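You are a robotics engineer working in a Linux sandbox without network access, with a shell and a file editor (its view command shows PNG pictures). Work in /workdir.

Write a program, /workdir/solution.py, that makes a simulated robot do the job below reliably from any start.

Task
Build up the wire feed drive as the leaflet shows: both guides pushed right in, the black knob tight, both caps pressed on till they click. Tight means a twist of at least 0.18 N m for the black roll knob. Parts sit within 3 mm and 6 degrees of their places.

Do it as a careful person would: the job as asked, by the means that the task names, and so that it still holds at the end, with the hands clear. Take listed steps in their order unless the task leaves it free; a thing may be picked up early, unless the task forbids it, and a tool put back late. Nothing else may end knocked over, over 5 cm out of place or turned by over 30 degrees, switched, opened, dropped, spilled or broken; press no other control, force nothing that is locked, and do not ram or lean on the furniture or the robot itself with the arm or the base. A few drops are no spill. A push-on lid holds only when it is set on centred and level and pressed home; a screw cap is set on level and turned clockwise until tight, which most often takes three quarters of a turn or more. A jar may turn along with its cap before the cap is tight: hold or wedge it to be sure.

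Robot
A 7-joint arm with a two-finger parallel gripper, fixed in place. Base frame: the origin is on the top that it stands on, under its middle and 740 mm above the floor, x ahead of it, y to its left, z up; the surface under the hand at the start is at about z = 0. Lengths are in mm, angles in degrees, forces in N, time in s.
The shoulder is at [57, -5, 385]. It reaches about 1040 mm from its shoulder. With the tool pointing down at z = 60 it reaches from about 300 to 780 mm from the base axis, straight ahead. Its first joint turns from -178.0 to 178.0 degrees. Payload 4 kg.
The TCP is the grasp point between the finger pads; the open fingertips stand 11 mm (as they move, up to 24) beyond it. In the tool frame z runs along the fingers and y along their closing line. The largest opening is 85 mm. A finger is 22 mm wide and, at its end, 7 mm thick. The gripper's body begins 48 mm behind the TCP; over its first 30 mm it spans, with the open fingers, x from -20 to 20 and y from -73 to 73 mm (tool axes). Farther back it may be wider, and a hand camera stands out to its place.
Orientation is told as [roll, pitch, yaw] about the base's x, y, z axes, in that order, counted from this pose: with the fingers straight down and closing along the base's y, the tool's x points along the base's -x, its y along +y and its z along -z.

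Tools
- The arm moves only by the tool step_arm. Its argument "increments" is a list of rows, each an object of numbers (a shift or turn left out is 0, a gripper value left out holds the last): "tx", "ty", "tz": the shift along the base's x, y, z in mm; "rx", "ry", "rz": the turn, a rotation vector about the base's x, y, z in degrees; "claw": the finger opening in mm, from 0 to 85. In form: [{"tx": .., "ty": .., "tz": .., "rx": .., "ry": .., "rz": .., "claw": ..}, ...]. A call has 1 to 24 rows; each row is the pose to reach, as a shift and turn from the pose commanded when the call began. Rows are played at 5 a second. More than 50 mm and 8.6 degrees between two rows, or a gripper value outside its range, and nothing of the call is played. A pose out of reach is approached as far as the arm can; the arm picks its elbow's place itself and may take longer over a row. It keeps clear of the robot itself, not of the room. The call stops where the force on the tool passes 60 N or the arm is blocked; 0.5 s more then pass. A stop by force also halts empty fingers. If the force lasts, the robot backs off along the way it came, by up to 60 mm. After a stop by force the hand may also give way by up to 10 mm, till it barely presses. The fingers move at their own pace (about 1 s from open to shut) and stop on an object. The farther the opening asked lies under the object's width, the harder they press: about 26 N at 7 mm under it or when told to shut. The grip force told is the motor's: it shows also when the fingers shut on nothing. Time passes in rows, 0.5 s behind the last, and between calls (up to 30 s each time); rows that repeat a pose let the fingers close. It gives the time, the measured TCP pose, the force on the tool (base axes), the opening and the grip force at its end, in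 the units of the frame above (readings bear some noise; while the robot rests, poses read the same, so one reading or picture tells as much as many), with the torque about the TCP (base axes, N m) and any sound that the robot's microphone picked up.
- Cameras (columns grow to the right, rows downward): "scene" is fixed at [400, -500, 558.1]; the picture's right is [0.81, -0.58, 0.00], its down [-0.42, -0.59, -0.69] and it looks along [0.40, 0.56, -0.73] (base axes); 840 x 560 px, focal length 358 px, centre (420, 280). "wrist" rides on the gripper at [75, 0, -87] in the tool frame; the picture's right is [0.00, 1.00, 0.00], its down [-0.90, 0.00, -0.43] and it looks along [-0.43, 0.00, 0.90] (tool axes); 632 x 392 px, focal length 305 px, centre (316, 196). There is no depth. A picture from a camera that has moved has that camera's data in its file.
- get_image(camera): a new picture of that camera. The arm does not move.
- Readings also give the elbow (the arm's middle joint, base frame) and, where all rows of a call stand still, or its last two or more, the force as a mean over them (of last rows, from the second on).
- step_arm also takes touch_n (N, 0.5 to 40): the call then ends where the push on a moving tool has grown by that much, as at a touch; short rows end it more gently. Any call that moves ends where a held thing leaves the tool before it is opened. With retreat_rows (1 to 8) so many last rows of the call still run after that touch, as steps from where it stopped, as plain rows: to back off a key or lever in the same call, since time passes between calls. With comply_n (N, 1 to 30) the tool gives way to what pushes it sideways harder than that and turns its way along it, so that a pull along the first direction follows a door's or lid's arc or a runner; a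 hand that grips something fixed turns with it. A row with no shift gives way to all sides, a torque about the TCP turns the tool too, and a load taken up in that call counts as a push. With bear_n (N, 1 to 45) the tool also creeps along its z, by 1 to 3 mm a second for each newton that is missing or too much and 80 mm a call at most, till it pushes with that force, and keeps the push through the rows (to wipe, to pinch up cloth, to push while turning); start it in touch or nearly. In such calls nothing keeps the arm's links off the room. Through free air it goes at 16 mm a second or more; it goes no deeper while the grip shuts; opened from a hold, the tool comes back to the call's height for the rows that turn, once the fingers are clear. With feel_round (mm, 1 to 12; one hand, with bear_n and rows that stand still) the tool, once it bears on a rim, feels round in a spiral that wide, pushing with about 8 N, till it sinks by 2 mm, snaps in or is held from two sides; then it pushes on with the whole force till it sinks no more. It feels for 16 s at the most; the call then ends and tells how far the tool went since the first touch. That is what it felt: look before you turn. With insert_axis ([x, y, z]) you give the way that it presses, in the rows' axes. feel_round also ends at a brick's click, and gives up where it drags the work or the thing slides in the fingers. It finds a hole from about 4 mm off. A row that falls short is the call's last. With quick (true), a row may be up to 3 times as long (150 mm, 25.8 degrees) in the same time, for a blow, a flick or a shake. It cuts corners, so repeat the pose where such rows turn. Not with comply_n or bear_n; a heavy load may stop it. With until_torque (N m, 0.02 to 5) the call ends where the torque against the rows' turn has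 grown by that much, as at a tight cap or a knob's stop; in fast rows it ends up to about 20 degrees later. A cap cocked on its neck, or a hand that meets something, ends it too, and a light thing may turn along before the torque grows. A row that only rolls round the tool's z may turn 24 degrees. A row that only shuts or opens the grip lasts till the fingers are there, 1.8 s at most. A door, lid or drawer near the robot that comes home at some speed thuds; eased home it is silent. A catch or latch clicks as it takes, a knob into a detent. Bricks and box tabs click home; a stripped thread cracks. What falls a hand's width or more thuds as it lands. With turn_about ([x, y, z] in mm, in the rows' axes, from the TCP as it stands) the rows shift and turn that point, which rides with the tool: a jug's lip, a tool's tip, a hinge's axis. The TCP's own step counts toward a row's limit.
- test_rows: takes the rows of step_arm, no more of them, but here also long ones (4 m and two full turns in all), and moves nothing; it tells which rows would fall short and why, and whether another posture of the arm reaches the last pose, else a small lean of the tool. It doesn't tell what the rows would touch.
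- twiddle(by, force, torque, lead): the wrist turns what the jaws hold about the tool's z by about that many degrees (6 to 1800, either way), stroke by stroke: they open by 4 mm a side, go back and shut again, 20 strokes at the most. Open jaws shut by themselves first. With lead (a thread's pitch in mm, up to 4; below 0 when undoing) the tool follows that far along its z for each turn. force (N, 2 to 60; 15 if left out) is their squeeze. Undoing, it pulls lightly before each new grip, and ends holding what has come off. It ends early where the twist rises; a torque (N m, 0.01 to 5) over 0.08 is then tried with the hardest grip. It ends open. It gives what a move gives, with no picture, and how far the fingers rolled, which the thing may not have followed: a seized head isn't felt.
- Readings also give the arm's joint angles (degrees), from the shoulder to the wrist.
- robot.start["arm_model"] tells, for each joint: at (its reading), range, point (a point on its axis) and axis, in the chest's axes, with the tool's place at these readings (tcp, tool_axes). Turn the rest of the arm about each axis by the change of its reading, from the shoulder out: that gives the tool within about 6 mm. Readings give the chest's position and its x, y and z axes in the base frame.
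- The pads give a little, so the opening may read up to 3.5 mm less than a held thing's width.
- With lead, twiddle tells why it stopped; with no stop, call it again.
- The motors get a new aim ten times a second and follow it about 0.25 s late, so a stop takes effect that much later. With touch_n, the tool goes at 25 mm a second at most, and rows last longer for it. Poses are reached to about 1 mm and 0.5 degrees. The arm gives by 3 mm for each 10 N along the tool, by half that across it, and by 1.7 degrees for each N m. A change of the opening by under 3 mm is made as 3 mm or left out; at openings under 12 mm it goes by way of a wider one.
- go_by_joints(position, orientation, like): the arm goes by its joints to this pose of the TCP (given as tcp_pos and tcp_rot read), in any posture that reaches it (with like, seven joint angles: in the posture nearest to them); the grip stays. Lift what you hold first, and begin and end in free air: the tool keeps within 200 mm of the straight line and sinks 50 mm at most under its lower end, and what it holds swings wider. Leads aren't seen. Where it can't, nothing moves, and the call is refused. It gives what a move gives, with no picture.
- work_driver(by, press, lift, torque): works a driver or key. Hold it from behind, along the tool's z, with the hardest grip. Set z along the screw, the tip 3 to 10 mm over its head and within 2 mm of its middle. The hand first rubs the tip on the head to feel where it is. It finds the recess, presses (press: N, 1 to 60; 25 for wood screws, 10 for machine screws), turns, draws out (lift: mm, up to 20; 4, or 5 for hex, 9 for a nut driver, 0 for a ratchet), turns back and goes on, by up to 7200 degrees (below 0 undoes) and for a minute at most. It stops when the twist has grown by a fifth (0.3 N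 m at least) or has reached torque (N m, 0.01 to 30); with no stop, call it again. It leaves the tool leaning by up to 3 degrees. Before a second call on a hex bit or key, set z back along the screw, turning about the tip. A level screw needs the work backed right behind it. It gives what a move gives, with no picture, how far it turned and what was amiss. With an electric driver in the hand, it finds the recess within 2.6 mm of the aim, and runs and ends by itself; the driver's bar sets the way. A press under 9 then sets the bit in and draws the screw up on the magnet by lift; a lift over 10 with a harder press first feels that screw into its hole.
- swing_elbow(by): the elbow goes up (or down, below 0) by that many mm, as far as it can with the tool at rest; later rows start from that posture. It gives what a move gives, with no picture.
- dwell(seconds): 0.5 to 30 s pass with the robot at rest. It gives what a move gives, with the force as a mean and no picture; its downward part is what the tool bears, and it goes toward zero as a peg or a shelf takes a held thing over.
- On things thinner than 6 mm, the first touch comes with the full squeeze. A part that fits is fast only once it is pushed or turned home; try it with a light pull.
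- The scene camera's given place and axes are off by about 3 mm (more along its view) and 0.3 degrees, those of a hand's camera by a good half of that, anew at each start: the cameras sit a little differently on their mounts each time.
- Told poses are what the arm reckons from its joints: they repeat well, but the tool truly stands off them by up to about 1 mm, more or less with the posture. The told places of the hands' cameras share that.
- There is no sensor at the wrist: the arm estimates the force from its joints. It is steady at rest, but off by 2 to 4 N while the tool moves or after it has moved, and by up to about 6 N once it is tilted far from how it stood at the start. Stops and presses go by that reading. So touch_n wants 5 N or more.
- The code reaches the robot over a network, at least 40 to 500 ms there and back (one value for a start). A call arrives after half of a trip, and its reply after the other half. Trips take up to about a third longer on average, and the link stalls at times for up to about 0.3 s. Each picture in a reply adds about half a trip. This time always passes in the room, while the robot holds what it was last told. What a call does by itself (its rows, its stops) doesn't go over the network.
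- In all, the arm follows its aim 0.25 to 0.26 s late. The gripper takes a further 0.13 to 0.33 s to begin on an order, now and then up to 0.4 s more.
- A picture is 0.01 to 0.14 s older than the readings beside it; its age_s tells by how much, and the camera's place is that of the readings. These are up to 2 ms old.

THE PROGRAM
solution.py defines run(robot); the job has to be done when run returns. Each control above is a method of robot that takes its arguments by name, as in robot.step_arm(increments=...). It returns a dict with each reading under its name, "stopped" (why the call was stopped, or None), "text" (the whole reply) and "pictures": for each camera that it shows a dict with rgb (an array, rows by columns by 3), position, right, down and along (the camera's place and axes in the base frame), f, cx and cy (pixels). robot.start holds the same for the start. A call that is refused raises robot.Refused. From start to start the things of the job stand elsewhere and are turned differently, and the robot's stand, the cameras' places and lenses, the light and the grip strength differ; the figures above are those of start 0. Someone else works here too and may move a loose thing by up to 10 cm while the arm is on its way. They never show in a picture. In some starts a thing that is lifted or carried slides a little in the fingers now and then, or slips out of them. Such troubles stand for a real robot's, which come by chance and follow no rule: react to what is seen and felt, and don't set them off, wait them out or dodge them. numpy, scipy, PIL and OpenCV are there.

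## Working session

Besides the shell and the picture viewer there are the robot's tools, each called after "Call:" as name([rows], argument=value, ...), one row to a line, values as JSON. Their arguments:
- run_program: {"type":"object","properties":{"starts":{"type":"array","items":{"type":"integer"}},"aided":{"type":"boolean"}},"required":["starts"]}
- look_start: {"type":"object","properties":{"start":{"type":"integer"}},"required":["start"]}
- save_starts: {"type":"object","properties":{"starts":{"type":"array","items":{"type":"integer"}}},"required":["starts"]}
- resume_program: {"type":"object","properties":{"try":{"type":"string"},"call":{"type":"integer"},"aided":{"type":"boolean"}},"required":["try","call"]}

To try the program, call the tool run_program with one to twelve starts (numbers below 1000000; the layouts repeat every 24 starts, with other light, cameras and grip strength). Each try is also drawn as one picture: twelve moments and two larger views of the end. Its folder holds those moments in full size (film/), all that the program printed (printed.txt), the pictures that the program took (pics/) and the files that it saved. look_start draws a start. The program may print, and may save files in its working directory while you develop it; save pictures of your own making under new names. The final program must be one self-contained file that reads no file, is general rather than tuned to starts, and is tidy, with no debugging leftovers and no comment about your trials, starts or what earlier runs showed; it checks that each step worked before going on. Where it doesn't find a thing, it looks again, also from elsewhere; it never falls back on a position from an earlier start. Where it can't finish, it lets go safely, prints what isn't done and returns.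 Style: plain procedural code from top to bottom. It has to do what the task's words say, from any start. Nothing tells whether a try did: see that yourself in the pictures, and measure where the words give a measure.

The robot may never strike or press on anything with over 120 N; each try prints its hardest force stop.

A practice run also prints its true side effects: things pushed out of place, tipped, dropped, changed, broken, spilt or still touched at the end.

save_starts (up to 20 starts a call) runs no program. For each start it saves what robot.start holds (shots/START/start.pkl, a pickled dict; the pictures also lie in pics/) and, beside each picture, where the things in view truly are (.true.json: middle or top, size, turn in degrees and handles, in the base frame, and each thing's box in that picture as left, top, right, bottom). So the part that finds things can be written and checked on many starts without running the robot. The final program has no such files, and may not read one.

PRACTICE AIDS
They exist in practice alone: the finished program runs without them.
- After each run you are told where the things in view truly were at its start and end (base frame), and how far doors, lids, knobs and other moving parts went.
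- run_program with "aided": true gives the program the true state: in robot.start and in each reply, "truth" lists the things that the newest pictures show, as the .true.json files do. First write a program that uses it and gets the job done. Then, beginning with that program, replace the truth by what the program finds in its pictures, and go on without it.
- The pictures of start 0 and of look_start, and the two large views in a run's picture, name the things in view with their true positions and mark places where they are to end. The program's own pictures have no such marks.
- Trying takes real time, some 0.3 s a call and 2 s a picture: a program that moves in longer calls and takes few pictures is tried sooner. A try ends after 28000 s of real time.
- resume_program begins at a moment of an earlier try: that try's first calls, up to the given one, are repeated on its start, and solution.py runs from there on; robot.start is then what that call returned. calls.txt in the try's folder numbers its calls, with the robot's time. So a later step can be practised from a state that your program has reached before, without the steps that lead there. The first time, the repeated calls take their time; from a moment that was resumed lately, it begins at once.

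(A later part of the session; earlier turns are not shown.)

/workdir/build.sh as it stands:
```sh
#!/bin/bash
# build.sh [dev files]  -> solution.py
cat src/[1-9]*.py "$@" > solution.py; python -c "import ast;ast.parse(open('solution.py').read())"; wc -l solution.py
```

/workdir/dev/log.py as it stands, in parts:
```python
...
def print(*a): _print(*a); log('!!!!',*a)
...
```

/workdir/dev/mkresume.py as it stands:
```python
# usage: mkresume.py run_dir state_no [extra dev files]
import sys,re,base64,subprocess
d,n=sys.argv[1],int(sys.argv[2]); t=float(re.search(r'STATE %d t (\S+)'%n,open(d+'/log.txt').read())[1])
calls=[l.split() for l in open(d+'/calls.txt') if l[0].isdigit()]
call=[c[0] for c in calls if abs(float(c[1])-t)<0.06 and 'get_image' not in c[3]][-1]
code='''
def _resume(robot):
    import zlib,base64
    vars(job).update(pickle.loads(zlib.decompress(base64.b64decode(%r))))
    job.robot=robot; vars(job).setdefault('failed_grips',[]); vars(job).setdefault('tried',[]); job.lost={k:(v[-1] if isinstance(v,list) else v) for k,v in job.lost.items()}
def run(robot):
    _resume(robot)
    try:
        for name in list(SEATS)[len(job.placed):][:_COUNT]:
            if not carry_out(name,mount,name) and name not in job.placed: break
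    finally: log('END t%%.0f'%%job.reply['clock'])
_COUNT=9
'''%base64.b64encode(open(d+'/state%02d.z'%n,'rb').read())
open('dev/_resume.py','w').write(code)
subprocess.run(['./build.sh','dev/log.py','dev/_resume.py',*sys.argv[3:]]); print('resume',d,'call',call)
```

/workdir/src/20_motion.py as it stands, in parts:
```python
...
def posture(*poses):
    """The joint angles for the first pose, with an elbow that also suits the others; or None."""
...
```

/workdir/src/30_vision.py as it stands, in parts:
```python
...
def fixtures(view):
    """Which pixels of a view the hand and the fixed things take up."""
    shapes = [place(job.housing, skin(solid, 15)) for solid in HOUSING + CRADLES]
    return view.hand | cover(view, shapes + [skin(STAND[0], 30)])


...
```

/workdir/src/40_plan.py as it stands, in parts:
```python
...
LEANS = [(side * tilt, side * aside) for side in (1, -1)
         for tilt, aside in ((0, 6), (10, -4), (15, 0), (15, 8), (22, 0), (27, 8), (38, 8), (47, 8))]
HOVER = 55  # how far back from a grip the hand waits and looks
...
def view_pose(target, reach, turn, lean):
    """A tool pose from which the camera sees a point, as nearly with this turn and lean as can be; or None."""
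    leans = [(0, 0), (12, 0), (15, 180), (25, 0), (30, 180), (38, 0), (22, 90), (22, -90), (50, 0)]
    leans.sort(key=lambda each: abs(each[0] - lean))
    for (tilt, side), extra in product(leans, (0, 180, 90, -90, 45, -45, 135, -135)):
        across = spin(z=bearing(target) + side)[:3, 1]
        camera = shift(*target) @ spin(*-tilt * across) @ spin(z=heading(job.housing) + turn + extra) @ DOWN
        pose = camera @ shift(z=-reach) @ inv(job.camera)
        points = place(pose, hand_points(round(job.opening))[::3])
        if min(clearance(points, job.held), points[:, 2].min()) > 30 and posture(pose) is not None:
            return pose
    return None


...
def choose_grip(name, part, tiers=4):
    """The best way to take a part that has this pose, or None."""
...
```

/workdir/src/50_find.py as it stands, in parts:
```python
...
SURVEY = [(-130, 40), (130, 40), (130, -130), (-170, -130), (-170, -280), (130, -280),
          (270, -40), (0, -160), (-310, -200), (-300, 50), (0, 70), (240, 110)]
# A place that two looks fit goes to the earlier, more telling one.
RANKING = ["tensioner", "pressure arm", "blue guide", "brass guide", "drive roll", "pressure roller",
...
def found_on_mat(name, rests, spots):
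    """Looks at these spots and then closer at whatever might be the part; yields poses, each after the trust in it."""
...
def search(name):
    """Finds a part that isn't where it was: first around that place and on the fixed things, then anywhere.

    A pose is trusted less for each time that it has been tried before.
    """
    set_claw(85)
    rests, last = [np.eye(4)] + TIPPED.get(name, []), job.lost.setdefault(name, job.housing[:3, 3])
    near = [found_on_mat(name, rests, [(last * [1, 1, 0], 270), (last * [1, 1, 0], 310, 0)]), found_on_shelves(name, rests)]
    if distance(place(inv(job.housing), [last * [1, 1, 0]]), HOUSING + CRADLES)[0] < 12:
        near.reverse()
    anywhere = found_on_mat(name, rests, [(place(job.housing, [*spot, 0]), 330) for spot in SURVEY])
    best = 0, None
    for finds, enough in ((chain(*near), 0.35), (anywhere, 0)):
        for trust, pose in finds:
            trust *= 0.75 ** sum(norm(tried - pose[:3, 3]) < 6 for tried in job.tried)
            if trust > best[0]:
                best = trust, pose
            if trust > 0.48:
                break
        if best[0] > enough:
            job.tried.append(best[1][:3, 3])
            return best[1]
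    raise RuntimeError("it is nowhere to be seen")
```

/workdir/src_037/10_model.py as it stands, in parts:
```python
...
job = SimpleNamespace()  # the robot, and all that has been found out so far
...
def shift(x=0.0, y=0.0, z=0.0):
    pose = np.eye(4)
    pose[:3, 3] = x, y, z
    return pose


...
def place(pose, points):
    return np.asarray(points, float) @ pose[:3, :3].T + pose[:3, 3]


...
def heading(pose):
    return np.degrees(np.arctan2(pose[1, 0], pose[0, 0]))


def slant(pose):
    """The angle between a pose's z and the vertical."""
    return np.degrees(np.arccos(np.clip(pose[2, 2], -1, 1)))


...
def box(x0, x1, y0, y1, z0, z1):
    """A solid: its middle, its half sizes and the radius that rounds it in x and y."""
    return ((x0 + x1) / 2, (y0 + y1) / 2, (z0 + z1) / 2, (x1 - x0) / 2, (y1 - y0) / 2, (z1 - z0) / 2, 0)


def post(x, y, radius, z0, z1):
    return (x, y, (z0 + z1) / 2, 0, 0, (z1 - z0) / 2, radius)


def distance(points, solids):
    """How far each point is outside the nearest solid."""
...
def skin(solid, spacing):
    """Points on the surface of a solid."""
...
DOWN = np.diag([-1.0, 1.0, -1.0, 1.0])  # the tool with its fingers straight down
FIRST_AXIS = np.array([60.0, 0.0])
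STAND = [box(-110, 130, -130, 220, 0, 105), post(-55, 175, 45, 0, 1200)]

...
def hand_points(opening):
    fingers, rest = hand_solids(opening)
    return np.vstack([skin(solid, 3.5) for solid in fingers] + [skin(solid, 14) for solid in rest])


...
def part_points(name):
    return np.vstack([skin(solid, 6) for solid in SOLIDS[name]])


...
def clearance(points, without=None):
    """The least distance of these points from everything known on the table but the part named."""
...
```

View /tmp/a.png

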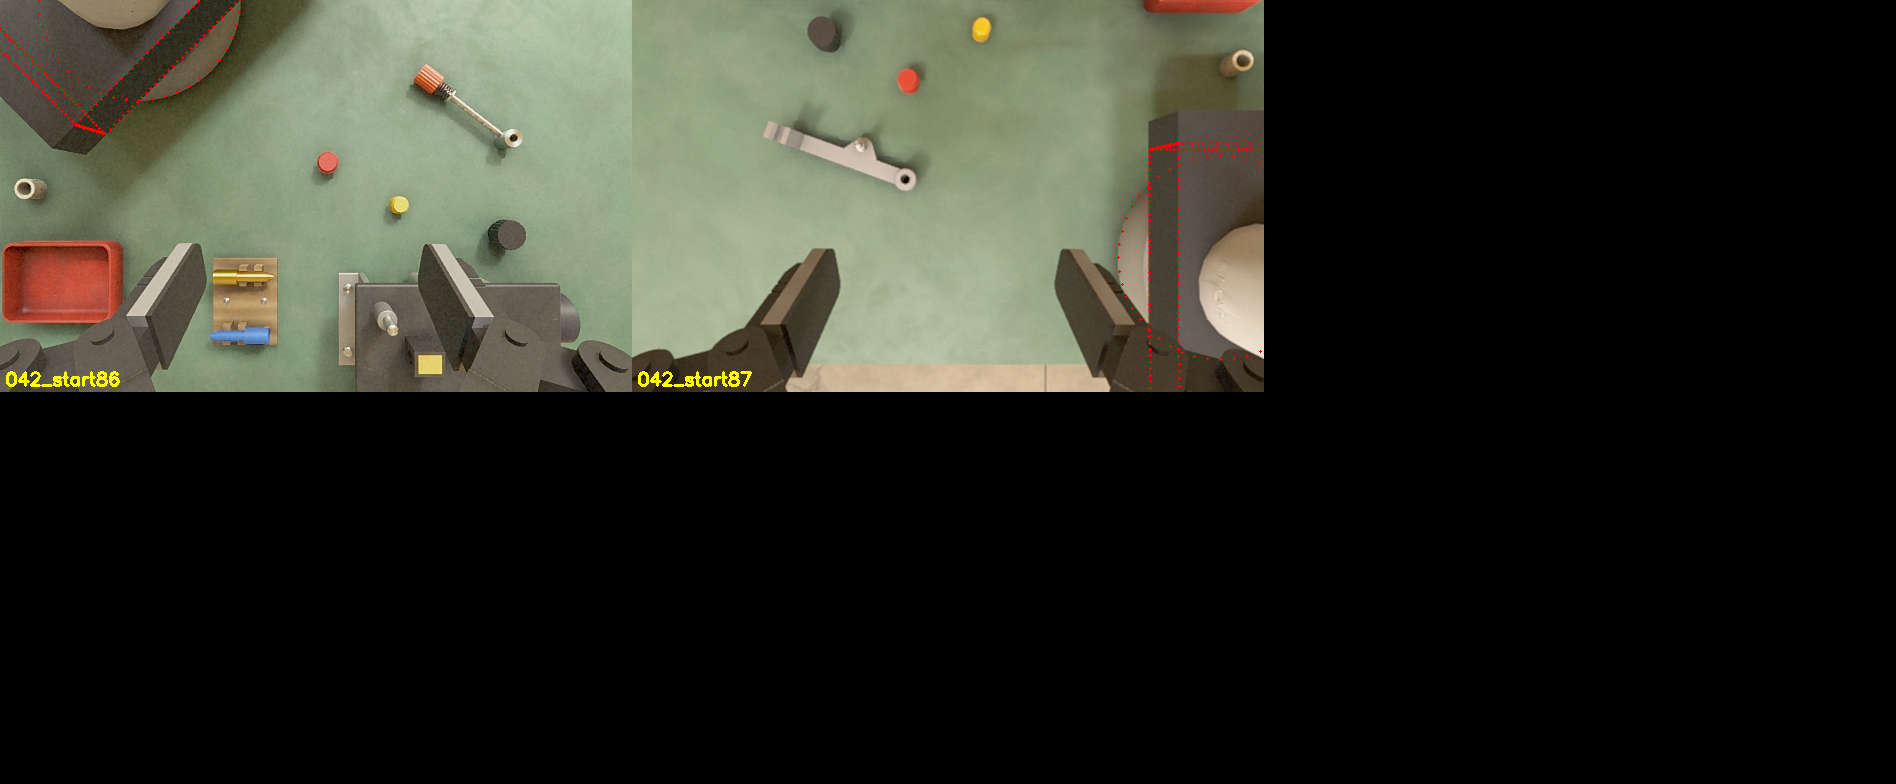

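```bash
cd /workdir; rm -rf src_042; cp -r src src_042; python - <<'E'
import re
p='src/10_model.py'; s=open(p).read()
s=s.replace("STAND = [box(-110, 130, -130, 220, 0, 105), post(-55, 175, 45, 0, 1200)]",
"STAND = [box(-92, 123, -130, 218, 66, 103), post(0, 0, 111, 0, 66), post(-55, 175, 45, 0, 1200)]  # plate, foot, pole")
open(p,'w').write(s)
p='src/30_vision.py'; s=open(p).read()
s=s.replace("shapes + [skin(STAND[0], 30)])","shapes + [skin(solid, 30) for solid in STAND[:2]])")
open(p,'w').write(s)
E
cat > dev/t36.py <<'E'
import zlib
seen={}
for d in sorted(glob.glob('runs/04[2]_start*')+glob.glob('runs/037_start*')):
    vars(job).update(pickle.loads(zlib.decompress(open(d+'/state01.z','rb').read())))
    flat=[box(-92,123,-130,218,0,103)]
    ds={n:distance(place(P,part_points(n)),flat).min() for n,P in job.parts.items()}
    sp=[(s,round(distance(place(job.housing,[[*s,0]]),flat)[0])) for s in SURVEY if distance(place(job.housing,[[*s,0]]),flat)[0]<15]
    print(d[5:],job.housing[:2,3].round(),round(heading(job.housing)),{n:round(v) for n,v in ds.items() if v<110},sp)
E
./mk.sh dev/t36.py
```

```text
037_start67 [295. 420.] -90 {'pressure roller': 84, 'yellow cap': 91} []
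037_start68 [295. 370.] -90 {'yellow cap': 51} []
037_start69 [345. 571.] -90 {} []
037_start70 [578.  89.] -135 {} []
037_start71 [507.  88.] -135 {} []
037_start72 [ 520. -295.] 180 {} []
037_start73 [ 520. -295.] -180 {} []
037_start74 [345. 420.] -90 {'pressure roller': 93} []
037_start75 [576. 159.] -135 {} []
037_start76 [346. 370.] -90 {'red cap': 99} []
037_start77 [505.  17.] -135 {} []
037_start78 [576. 159.] -135 {} []
042_start79 [576. 159.] -135 {} []
042_start80 [295. 420.] -90 {'yellow cap': 65} []
042_start81 [345. 470.] -90 {} []
042_start82 [295. 520.] -90 {'pressure roller': 66} []
042_start83 [345. 370.] -90 {'red cap': 100, 'yellow cap': 99, 'black knob': 81} []
042_start84 [345. 370.] -90 {'yellow cap': 88, 'black knob': 69} []
042_start85 [345. 421.] -90 {} []
042_start86 [471. -18.] -135 {} []
042_start87 [ 420. -345.] 180 {} []
042_start88 [344. 421.] -90 {'red cap': 85, 'yellow cap': 63} []
042_start89 [295. 470.] -90 {'red cap': 31} []
042_start90 [295. 421.] -90 {'yellow cap': 51} []
```

```bash
cd /workdir; python - <<'E'
p='src/40_plan.py'; s=open(p).read()
s=s.replace("""(22, 90), (22, -90), (50, 0)]
    leans.sort""","""(22, 90), (22, -90), (50, 0),
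             (45, 180), (40, 90), (40, -90)]
    leans.sort""")
s=s.replace("""        points = place(pose, hand_points(round(job.opening))[::3])
        if min(clearance(points, job.held), points[:, 2].min()) > 30 and posture(pose) is not None:
            return pose
""","""        points = place(pose, hand_points(round(job.opening))[::3])
        in_sight = distance(np.linspace(target, place(camera, [0, 0, -reach]), 30), STAND).min() > 8
        if in_sight and min(clearance(points, job.held), points[:, 2].min()) > 30 and posture(pose) is not None:
            return pose
""")
s=s.replace("(38, 8), (47, 8))]","(38, 8), (47, 8), (57, 8))]")
open(p,'w').write(s)
p='src/50_find.py'; s=open(p).read()
s=s.replace("""# A place that two""","""UNDER_STAND = [(100, 195, 0), (100, 130, 0)]  # the robot's plate overhangs the mat here
# A place that two""")
s=s.replace("""    anywhere = found_on_mat(name, rests, [(place(job.housing, [*spot, 0]), 330) for spot in SURVEY])
""","""    spots = [*place(job.housing, [(*spot, 0) for spot in SURVEY]), *np.array(UNDER_STAND)]
    anywhere = found_on_mat(name, rests, [(spot, 330) for spot in spots])
""")
open(p,'w').write(s)
E
cat > dev/t37.py <<'E'
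import zlib
vars(job).update(pickle.loads(zlib.decompress(open('runs/042_start90/state09.z','rb').read())))
job.opening=85
for t in UNDER_STAND+[(95,198,8),(80,180,8),(90,100,8),(20,200,8)]:
    for reach,lean in ((330,0),(210,0),(210,30)):
        P=view_pose(np.array(t,float),reach,180,lean)
        print(t,reach,lean,None if P is None else (P@job.camera)[:3,3].round())
for name in ('yellow cap','red cap','pressure roller','black knob'):
  for xy in ((95,198),(110,210),(125,215),(85,180),(100,150),(110,120),(60,200),(70,170)):
    t=time.time(); g=choose_grip(name,shift(*xy))
    print(name,xy,None if g is None else (g.tier,round(g.room,1),round(slant(g.pose@DOWN)),g.turn),'%.1fs'%(time.time()-t))
E
./mk.sh dev/t37.py
```

```text
Still running in the background as job /tmp/bash_jobs.1000/a3e13639bace (pid 14019).
```

```bash
cd /workdir; J=/tmp/bash_jobs.1000/a3e13639bace; cat $J/rc 2>/dev/null; cat $J/stdout $J/stderr | tail -60; ps aux | grep "t_[0-9]" | head -3
```

```text
0
(100, 195, 0) 330 0 [133. 357. 286.]
(100, 195, 0) 210 0 [121. 298. 182.]
(100, 195, 0) 210 30 [121. 298. 182.]
(100, 130, 0) 330 0 [303.  68. 253.]
(100, 130, 0) 210 0 None
(100, 130, 0) 210 30 None
(95, 198, 8) 330 0 [124. 360. 294.]
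(95, 198, 8) 210 0 [113. 301. 190.]
(95, 198, 8) 210 30 [113. 301. 190.]
(80, 180, 8) 330 0 [106. 412. 241.]
(80, 180, 8) 210 0 [ 96. 328. 156.]
(80, 180, 8) 210 30 [ 96. 328. 156.]
(90, 100, 8) 330 0 [293.  39. 261.]
(90, 100, 8) 210 0 None
(90, 100, 8) 210 30 None
(20, 200, 8) 330 0 [-12. 362. 294.]
(20, 200, 8) 210 0 [ -1. 303. 190.]
(20, 200, 8) 210 30 [ -1. 303. 190.]
yellow cap (95, 198) (1, np.float64(9.6), 57, 90) 21.3s
yellow cap (110, 210) (1, np.float64(6.6), 47, 0) 16.0s
yellow cap (125, 215) (1, np.float64(11.0), 38, 195) 7.4s
yellow cap (85, 180) (1, np.float64(-1.1), 57, 0) 25.6s
yellow cap (100, 150) (1, np.float64(-1.8), 57, 15) 29.5s
yellow cap (110, 120) (1, np.float64(-7.9), 57, 30) 34.3s
yellow cap (60, 200) (1, np.float64(10.2), 57, 90) 17.2s
yellow cap (70, 170) (1, np.float64(-5.8), 57, 90) 25.9s
red cap (95, 198) (1, np.float64(9.6), 57, 90) 21.9s
red cap (110, 210) (1, np.float64(6.4), 47, 0) 19.3s
red cap (125, 215) (1, np.float64(11.3), 38, 195) 10.7s
red cap (85, 180) (1, np.float64(-1.1), 57, 0) 25.7s
red cap (100, 150) (1, np.float64(-1.7), 57, 15) 31.0s
red cap (110, 120) (1, np.float64(-8.4), 57, 30) 37.1s
red cap (60, 200) (1, np.float64(10.1), 57, 90) 21.2s
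red cap (70, 170) (1, np.float64(-5.8), 57, 0) 28.0s
pressure roller (95, 198) (1, np.float64(8.5), 57, 90) 20.4s
pressure roller (110, 210) (1, np.float64(7.0), 47, 60) 15.4s
pressure roller (125, 215) (1, np.float64(10.8), 38, 195) 7.1s
pressure roller (85, 180) (1, np.float64(-2.0), 57, 0) 25.3s
pressure roller (100, 150) (1, np.float64(-1.2), 57, 15) 29.8s
pressure roller (110, 120) (1, np.float64(-7.2), 30, np.float64(180.12211630076365)) 55.4s
pressure roller (60, 200) (1, np.float64(9.1), 57, 90) 19.1s
pressure roller (70, 170) (1, np.float64(-6.4), 57, 0) 24.9s
black knob (95, 198) (1, np.float64(2.1), 57, 90) 22.6s
black knob (110, 210) (1, np.float64(6.9), 47, 60) 20.0s
black knob (125, 215) (1, np.float64(9.6), 38, 195) 10.4s
black knob (85, 180) (1, np.float64(-5.4), 57, 0) 31.1s
black knob (100, 150) (1, np.float64(-5.4), 57, 15) 34.3s
black knob (110, 120) (1, np.float64(-5.7), 38, 180) 38.2s
black knob (60, 200) (1, np.float64(3.1), 57, 90) 24.0s
black knob (70, 170) (1, np.float64(-9.3), 57, 90) 36.1s
```

```bash
cd /workdir; python dev/mkresume.py runs/042_start90 9 | tail -2
```

```text
1635 solution.py
resume runs/042_start90 call 287
```

Call:
resume_program(try="042_start90", call=287)

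```text
start 90: the program ran to its end; ended at 982 s after 96 calls; force stops 0; side effects: none; picture: runs/043_start90/film.png
truly, at the start (base frame, mm): square-bored drive roll middle [76.0, 497.0, 6.0], turned -76.0 degrees; pressure arm middle [119.0, 672.0, 20.0], turned 0.0 degrees; pressure roller middle [208.0, 531.0, 6.0], turned 102.0 degrees; blue inlet guide middle [305.0, 213.0, 18.0], turned -180.0 degrees; brass outlet guide middle [245.0, 217.0, 18.0], turned 0.0 degrees; orange-knobbed tensioner middle [177.0, 373.0, 10.0], turned -49.0 degrees; black roll knob middle [60.0, 553.0, 12.0], turned 172.0 degrees; red pivot cap middle [76.0, 374.0, 8.0], turned -133.0 degrees; yellow axle cap middle [182.0, 230.0, 8.0], turned 141.0 degrees
truly, at the end (base frame, mm): square-bored drive roll middle [274.0, 420.0, 78.0], turned 90.0 degrees; pressure arm middle [319.0, 412.0, 82.0], turned -90.0 degrees; pressure roller middle [310.0, 420.0, 78.0], turned 103.0 degrees; blue inlet guide middle [295.0, 466.0, 78.0], turned -93.0 degrees; brass outlet guide middle [295.0, 374.0, 78.0], turned 178.0 degrees; orange-knobbed tensioner middle [316.0, 348.0, 94.0], turned -90.0 degrees; black roll knob middle [274.0, 420.0, 96.0], turned -162.0 degrees; red pivot cap middle [327.0, 475.0, 95.0], turned -149.0 degrees; yellow axle cap middle [310.0, 420.0, 93.0], turned -30.0 degrees; feed drive leaflet middle [462.0, 496.0, 133.0], turned -82.0 degrees; red tray middle [250.0, 30.0, 12.0], turned -90.0 degrees; cream swirl ring middle [155.0, -10.0, 8.0], turned -90.0 degrees
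```

```bash
cd /workdir; cut -c1-190 runs/043_start90/log.txt | sed -n 1,75p; cat runs/043_start90/printed.txt | head
```

```text
STATE 1 t 765.6
MOUNT yellow cap t766 cpu1
STRAIGHTEN_ARM t766 cpu1
SEARCH yellow cap t766 cpu1
  look p001 t781.4 H[190.6, -82.5, 158.3] F[0.4, 0.5, 0.4] w84.8  
  sightings yellow cap 1 [] 
  look p002 t782.8 H[190.8, -82.5, 199.0] F[0.5, 1.1, -0.4] w84.8  
  sightings yellow cap 1 [] 
  look p003 t784.7 H[205.1, 10.4, 101.5] F[0.2, -0.2, -0.9] w84.8  
  look p004 t790.1 H[198.2, 16.3, 99.6] F[0.7, 0.7, -0.2] w84.8  
  look p005 t804.5 H[4.5, -31.0, 160.5] F[-0.3, 0.6, -0.4] w84.8  
  look p006 t807.9 H[-39.1, -6.3, 154.2] F[-2.0, 1.2, 2.0] w84.8  
  look p007 t810.6 H[-130.1, 9.6, 218.8] F[-0.5, 0.3, 0.1] w84.8  
  sightings yellow cap 1 [] 
  look p008 t813.9 H[129.8, 9.6, 218.8] F[-0.8, 0.9, 0.5] w84.8  
  sightings yellow cap 1 [] 
  look p009 t817.1 H[129.9, -160.5, 218.4] F[-1.0, 1.0, -0.6] w84.8  
  sightings yellow cap 1 [([214.1, -202.2, 8.5], 90, 'seen0.54 edges0.53 col0.87 ap1.00')] 
  look p010 t833.9 H[148.4, -189.7, 78.9] F[-2.8, 1.7, 2.3] w84.8  
  look p011 t834.9 H[148.4, -189.7, 78.9] F[-2.7, 1.8, 2.5] w84.8  
  sightings yellow cap 2 [([223.0, -200.8, 0.1], 0, 'seen1.00 edges0.85 col0.97 ap1.00'), ([221.2, -200.4, 0.1], 0, 'seen1.00 edges0.83 col0.96 ap1.00'), ([229.2, -201.0, 8.6], 90, 'seen1.00
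  FOUND yellow cap [223.0, -200.8, 9.8] slant0 p011
TAKE yellow cap 0.2 t835 cpu6
  grip tier=1 turn90 w18 tilt57 room9.5 open32 at [223.0, -200.8, 0.1] slant0
  look p012 t866.7 H[161.0, -201.1, 54.3] F[-2.7, 1.8, 4.3] w32.4  
  examine yellow cap seen1.00 edges0.89 col0.97 ap1.00 moved [0.2 0.3] 0 
    move {'touch_n': 8} to [206.7, -200.6, 24.6] t870.5 H[207.0, -200.8, 24.6] F[-3.5, 1.9, 3.4] w32.4  
SET_DOWN t874 cpu29
    swing [70, 76, -27, 87, 24, 83, 161] t882.8 H[169.4, -200.5, 54.7] F[-3.0, 1.2, 2.6] w18.0  
    swing [74, 79, -34, 86, 35, 88, 159] t884.2 H[159.9, -202.0, 54.5] F[-4.2, 0.6, 3.4] w18.0  
    swing [78, 80, -39, 88, 45, 92, 159] t885.5 H[151.2, -201.9, 55.1] F[-2.3, 1.3, 2.2] w18.0  
    swing [82, 82, -44, 92, 55, 96, 159] t886.8 H[141.0, -202.9, 54.9] F[-2.2, 0.3, 3.1] w18.0  
    swing [85, 85, -49, 97, 65, 101, 158] t888.1 H[131.8, -203.6, 55.0] F[-2.9, -0.1, 1.8] w18.0  
    move {'touch_n': 6} to [132.1, -203.6, 19.6] t891.2 H[132.2, -203.9, 24.4] F[-2.6, 0.8, 3.3] w18.0  stopped in row 13: TOUCH; the commanded pose now lies on the row's lin
TAKE yellow cap 0.5 t894 cpu37
  grip tier=0 turn165 w18 tilt0 room7.4 open32 at [140.0, -190.0, 0.1] slant0
  look p013 t917.7 H[140.2, -190.0, 81.0] F[-0.7, 1.3, 0.1] w32.0  
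  examine yellow cap seen1.00 edges0.79 col0.95 ap1.00 moved [0.3 0.5] 0 
    move {'touch_n': 8} to [139.5, -190.3, 26.4] t921.5 H[139.5, -190.1, 26.3] F[-1.0, 0.5, 0.1] w32.0  
PUT_ON_PIN yellow cap t925 cpu39
    swing [66, 46, -2, 120, 5, 14, 108] t933.4 H[70.6, -88.6, 61.0] F[-0.8, 1.3, -1.2] w17.6  
    swing [65, 34, -2, 118, 3, 28, 110] t934.9 H[70.0, -88.1, 148.8] F[-1.2, 0.6, -1.4] w17.6  
    swing [57, 43, -3, 96, 3, 41, 118] t936.7 H[-0.2, 16.0, 148.3] F[-0.3, 1.1, 0.0] w17.6  
  look p014 t936.7 H[-0.2, 16.0, 148.3] F[-0.3, 1.1, 0.0] w17.6  
  INHAND yellow cap seen0.80 edges0.80 col0.92 ap1.00 [0.31 0.1  0.  ] [-0.  0.  0.] 
  bearings 2 seen1.00 edges0.94 col1.00 ap0.92 [ 0.16 -0.21  0.  ] turn 0.00
  bearings 7 seen0.91 edges0.56 col0.91 ap0.24 [0. 0. 0.] turn -0.16
    move {'touch_n': 8} to [-0.0, 15.2, 122.2] t939.5 H[-0.2, 15.6, 121.7] F[-0.4, 0.9, -0.9] w17.6  
    move {'touch_n': 8} to [0.1, 14.9, 108.7] t941.4 H[-0.0, 15.4, 112.3] F[-0.1, 1.0, 0.3] w17.6  stopped in row 6: TOUCH; the commanded pose now lies on the row's line
  look p015 t944.1 H[0.7, 15.1, 167.4] F[-1.1, 1.2, -0.3] w22.8  
  bearings 2 seen1.00 edges0.94 col1.00 ap0.91 [-0.14  0.07  0.08] turn 0.00
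  bearings 7 seen1.00 edges0.61 col0.80 ap0.22 [0. 0. 0.] turn -0.10
  SIGHTED yellow cap seen1.00 edges0.80 col0.98 ap1.00 proud 1.9 yaw -0.0 
PRESS_CAP yellow cap 1.9 t944 cpu40
    move {'touch_n': 6} to [-0.0, 15.4, 122.7] t949.7 H[-0.6, 15.4, 125.8] F[-0.9, 0.0, 0.4] w0.0  stopped in row 8: TOUCH; the commanded pose now lies on the row's line
    move {} to [-0.6, 15.4, 121.3] t951.0 H[-1.0, 15.7, 125.6] F[-2.0, -1.9, 7.8] w0.0  
    move {} to [0.4, 14.8, 116.8] t952.4 H[-0.9, 15.6, 125.4] F[-2.7, -2.5, 16.4] w0.0  
    move {} to [1.5, 14.0, 112.3] t953.8 H[-0.6, 15.5, 124.4] F[-2.7, -3.3, 23.0] w0.0 snap 
  look p016 t956.0 H[-0.6, 15.8, 180.4] F[0.1, 2.2, -0.9] w0.0  
  bearings 2 seen1.00 edges0.93 col1.00 ap0.90 [0.08 0.16 0.01] turn 0.00
  bearings 7 seen1.00 edges0.67 col0.79 ap0.21 [0. 0. 0.] turn -0.15
  SIGHTED yellow cap seen1.00 edges0.82 col0.98 ap1.00 proud 0.0 yaw -0.0 
STATE 2 t 956.0
MOUNT tensioner t956 cpu41
STRAIGHTEN_ARM t956 cpu41
TAKE tensioner 0.3 t956 cpu41
  grip tier=0 turn0 w6 tilt0 room26.0 open20 at [82.5, -157.9, 0.0] slant0
  look p017 t962.3 H[63.1, -135.7, 83.2] F[-0.2, 1.9, 0.4] w20.0  
  examine tensioner seen1.00 edges0.65 col0.77 ap0.99 moved [0.7 0.6] -0 
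    move {'touch_n': 8} to [61.7, -135.3, 29.2] t966.3 H[61.7, -135.3, 28.9] F[0.3, 0.8, -0.6] w20.0  
PUT_ON_PIN tensioner t969 cpu42
    swing [71, 33, -5, 120, 6, 28, 141] t971.2 H[61.5, -135.1, 151.0] F[-0.4, 1.2, -1.1] w6.0  
    swing [55, 36, -1, 111, 1, 33, 123] t972.9 H[71.7, -1.6, 150.8] F[-1.7, 0.8, -0.8] w6.0  
  look p018 t972.9 H[71.7, -1.6, 150.8] F[-1.7, 0.8, -0.8] w6.0  
  INHAND tensioner seen0.65 edges0.71 col0.91 ap0.09 [0.19 0.07 0.  ] [-0.  0.  0.] 
```

View /workdir/runs/043_start90/film.png

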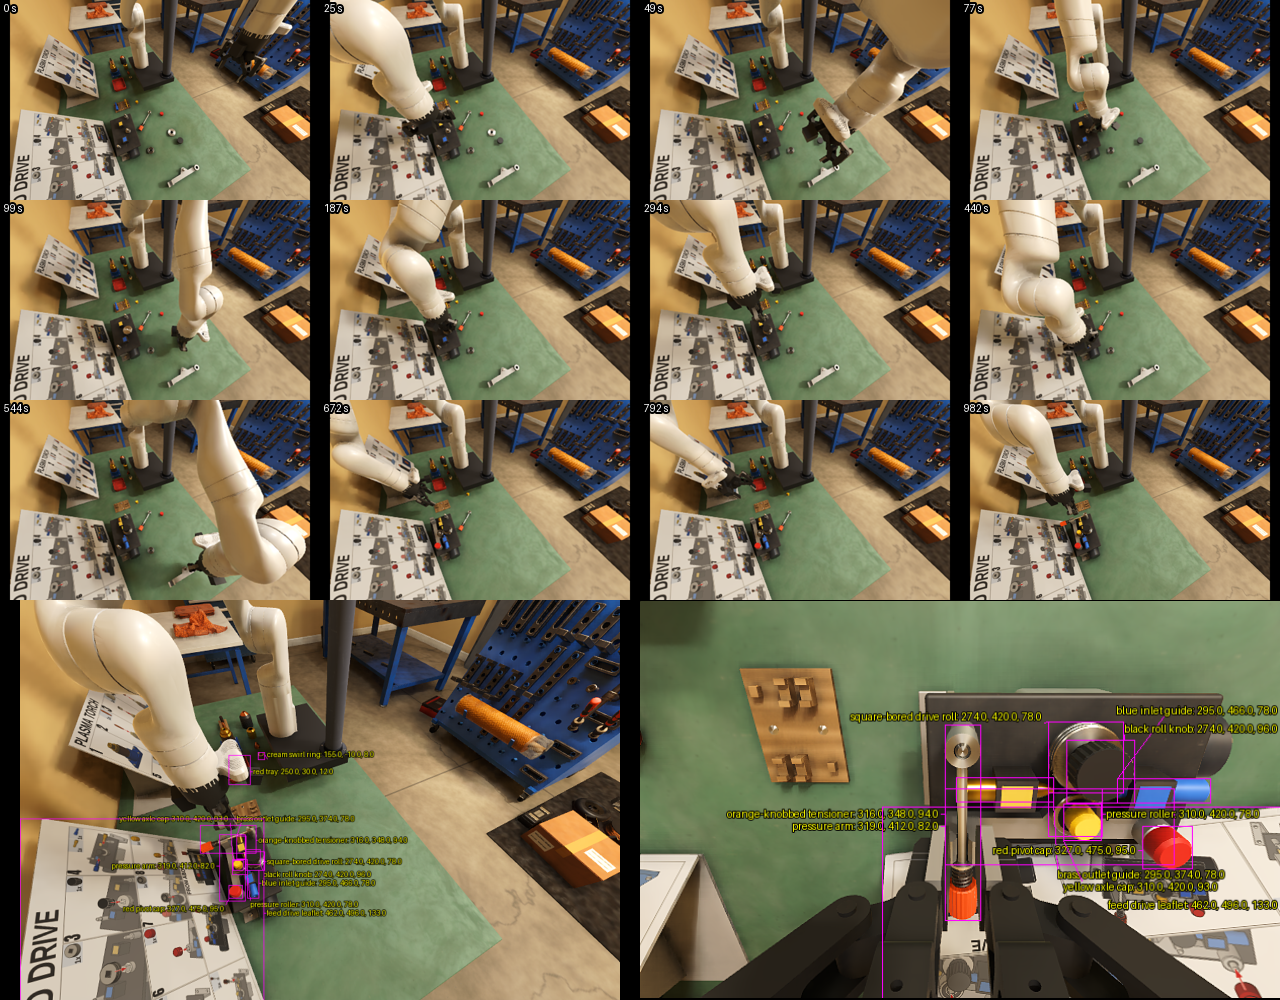

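```bash
cd /workdir; ./build.sh dev/log.py; wc -l solution.py
```

```text
1623 solution.py
1623 solution.py
```

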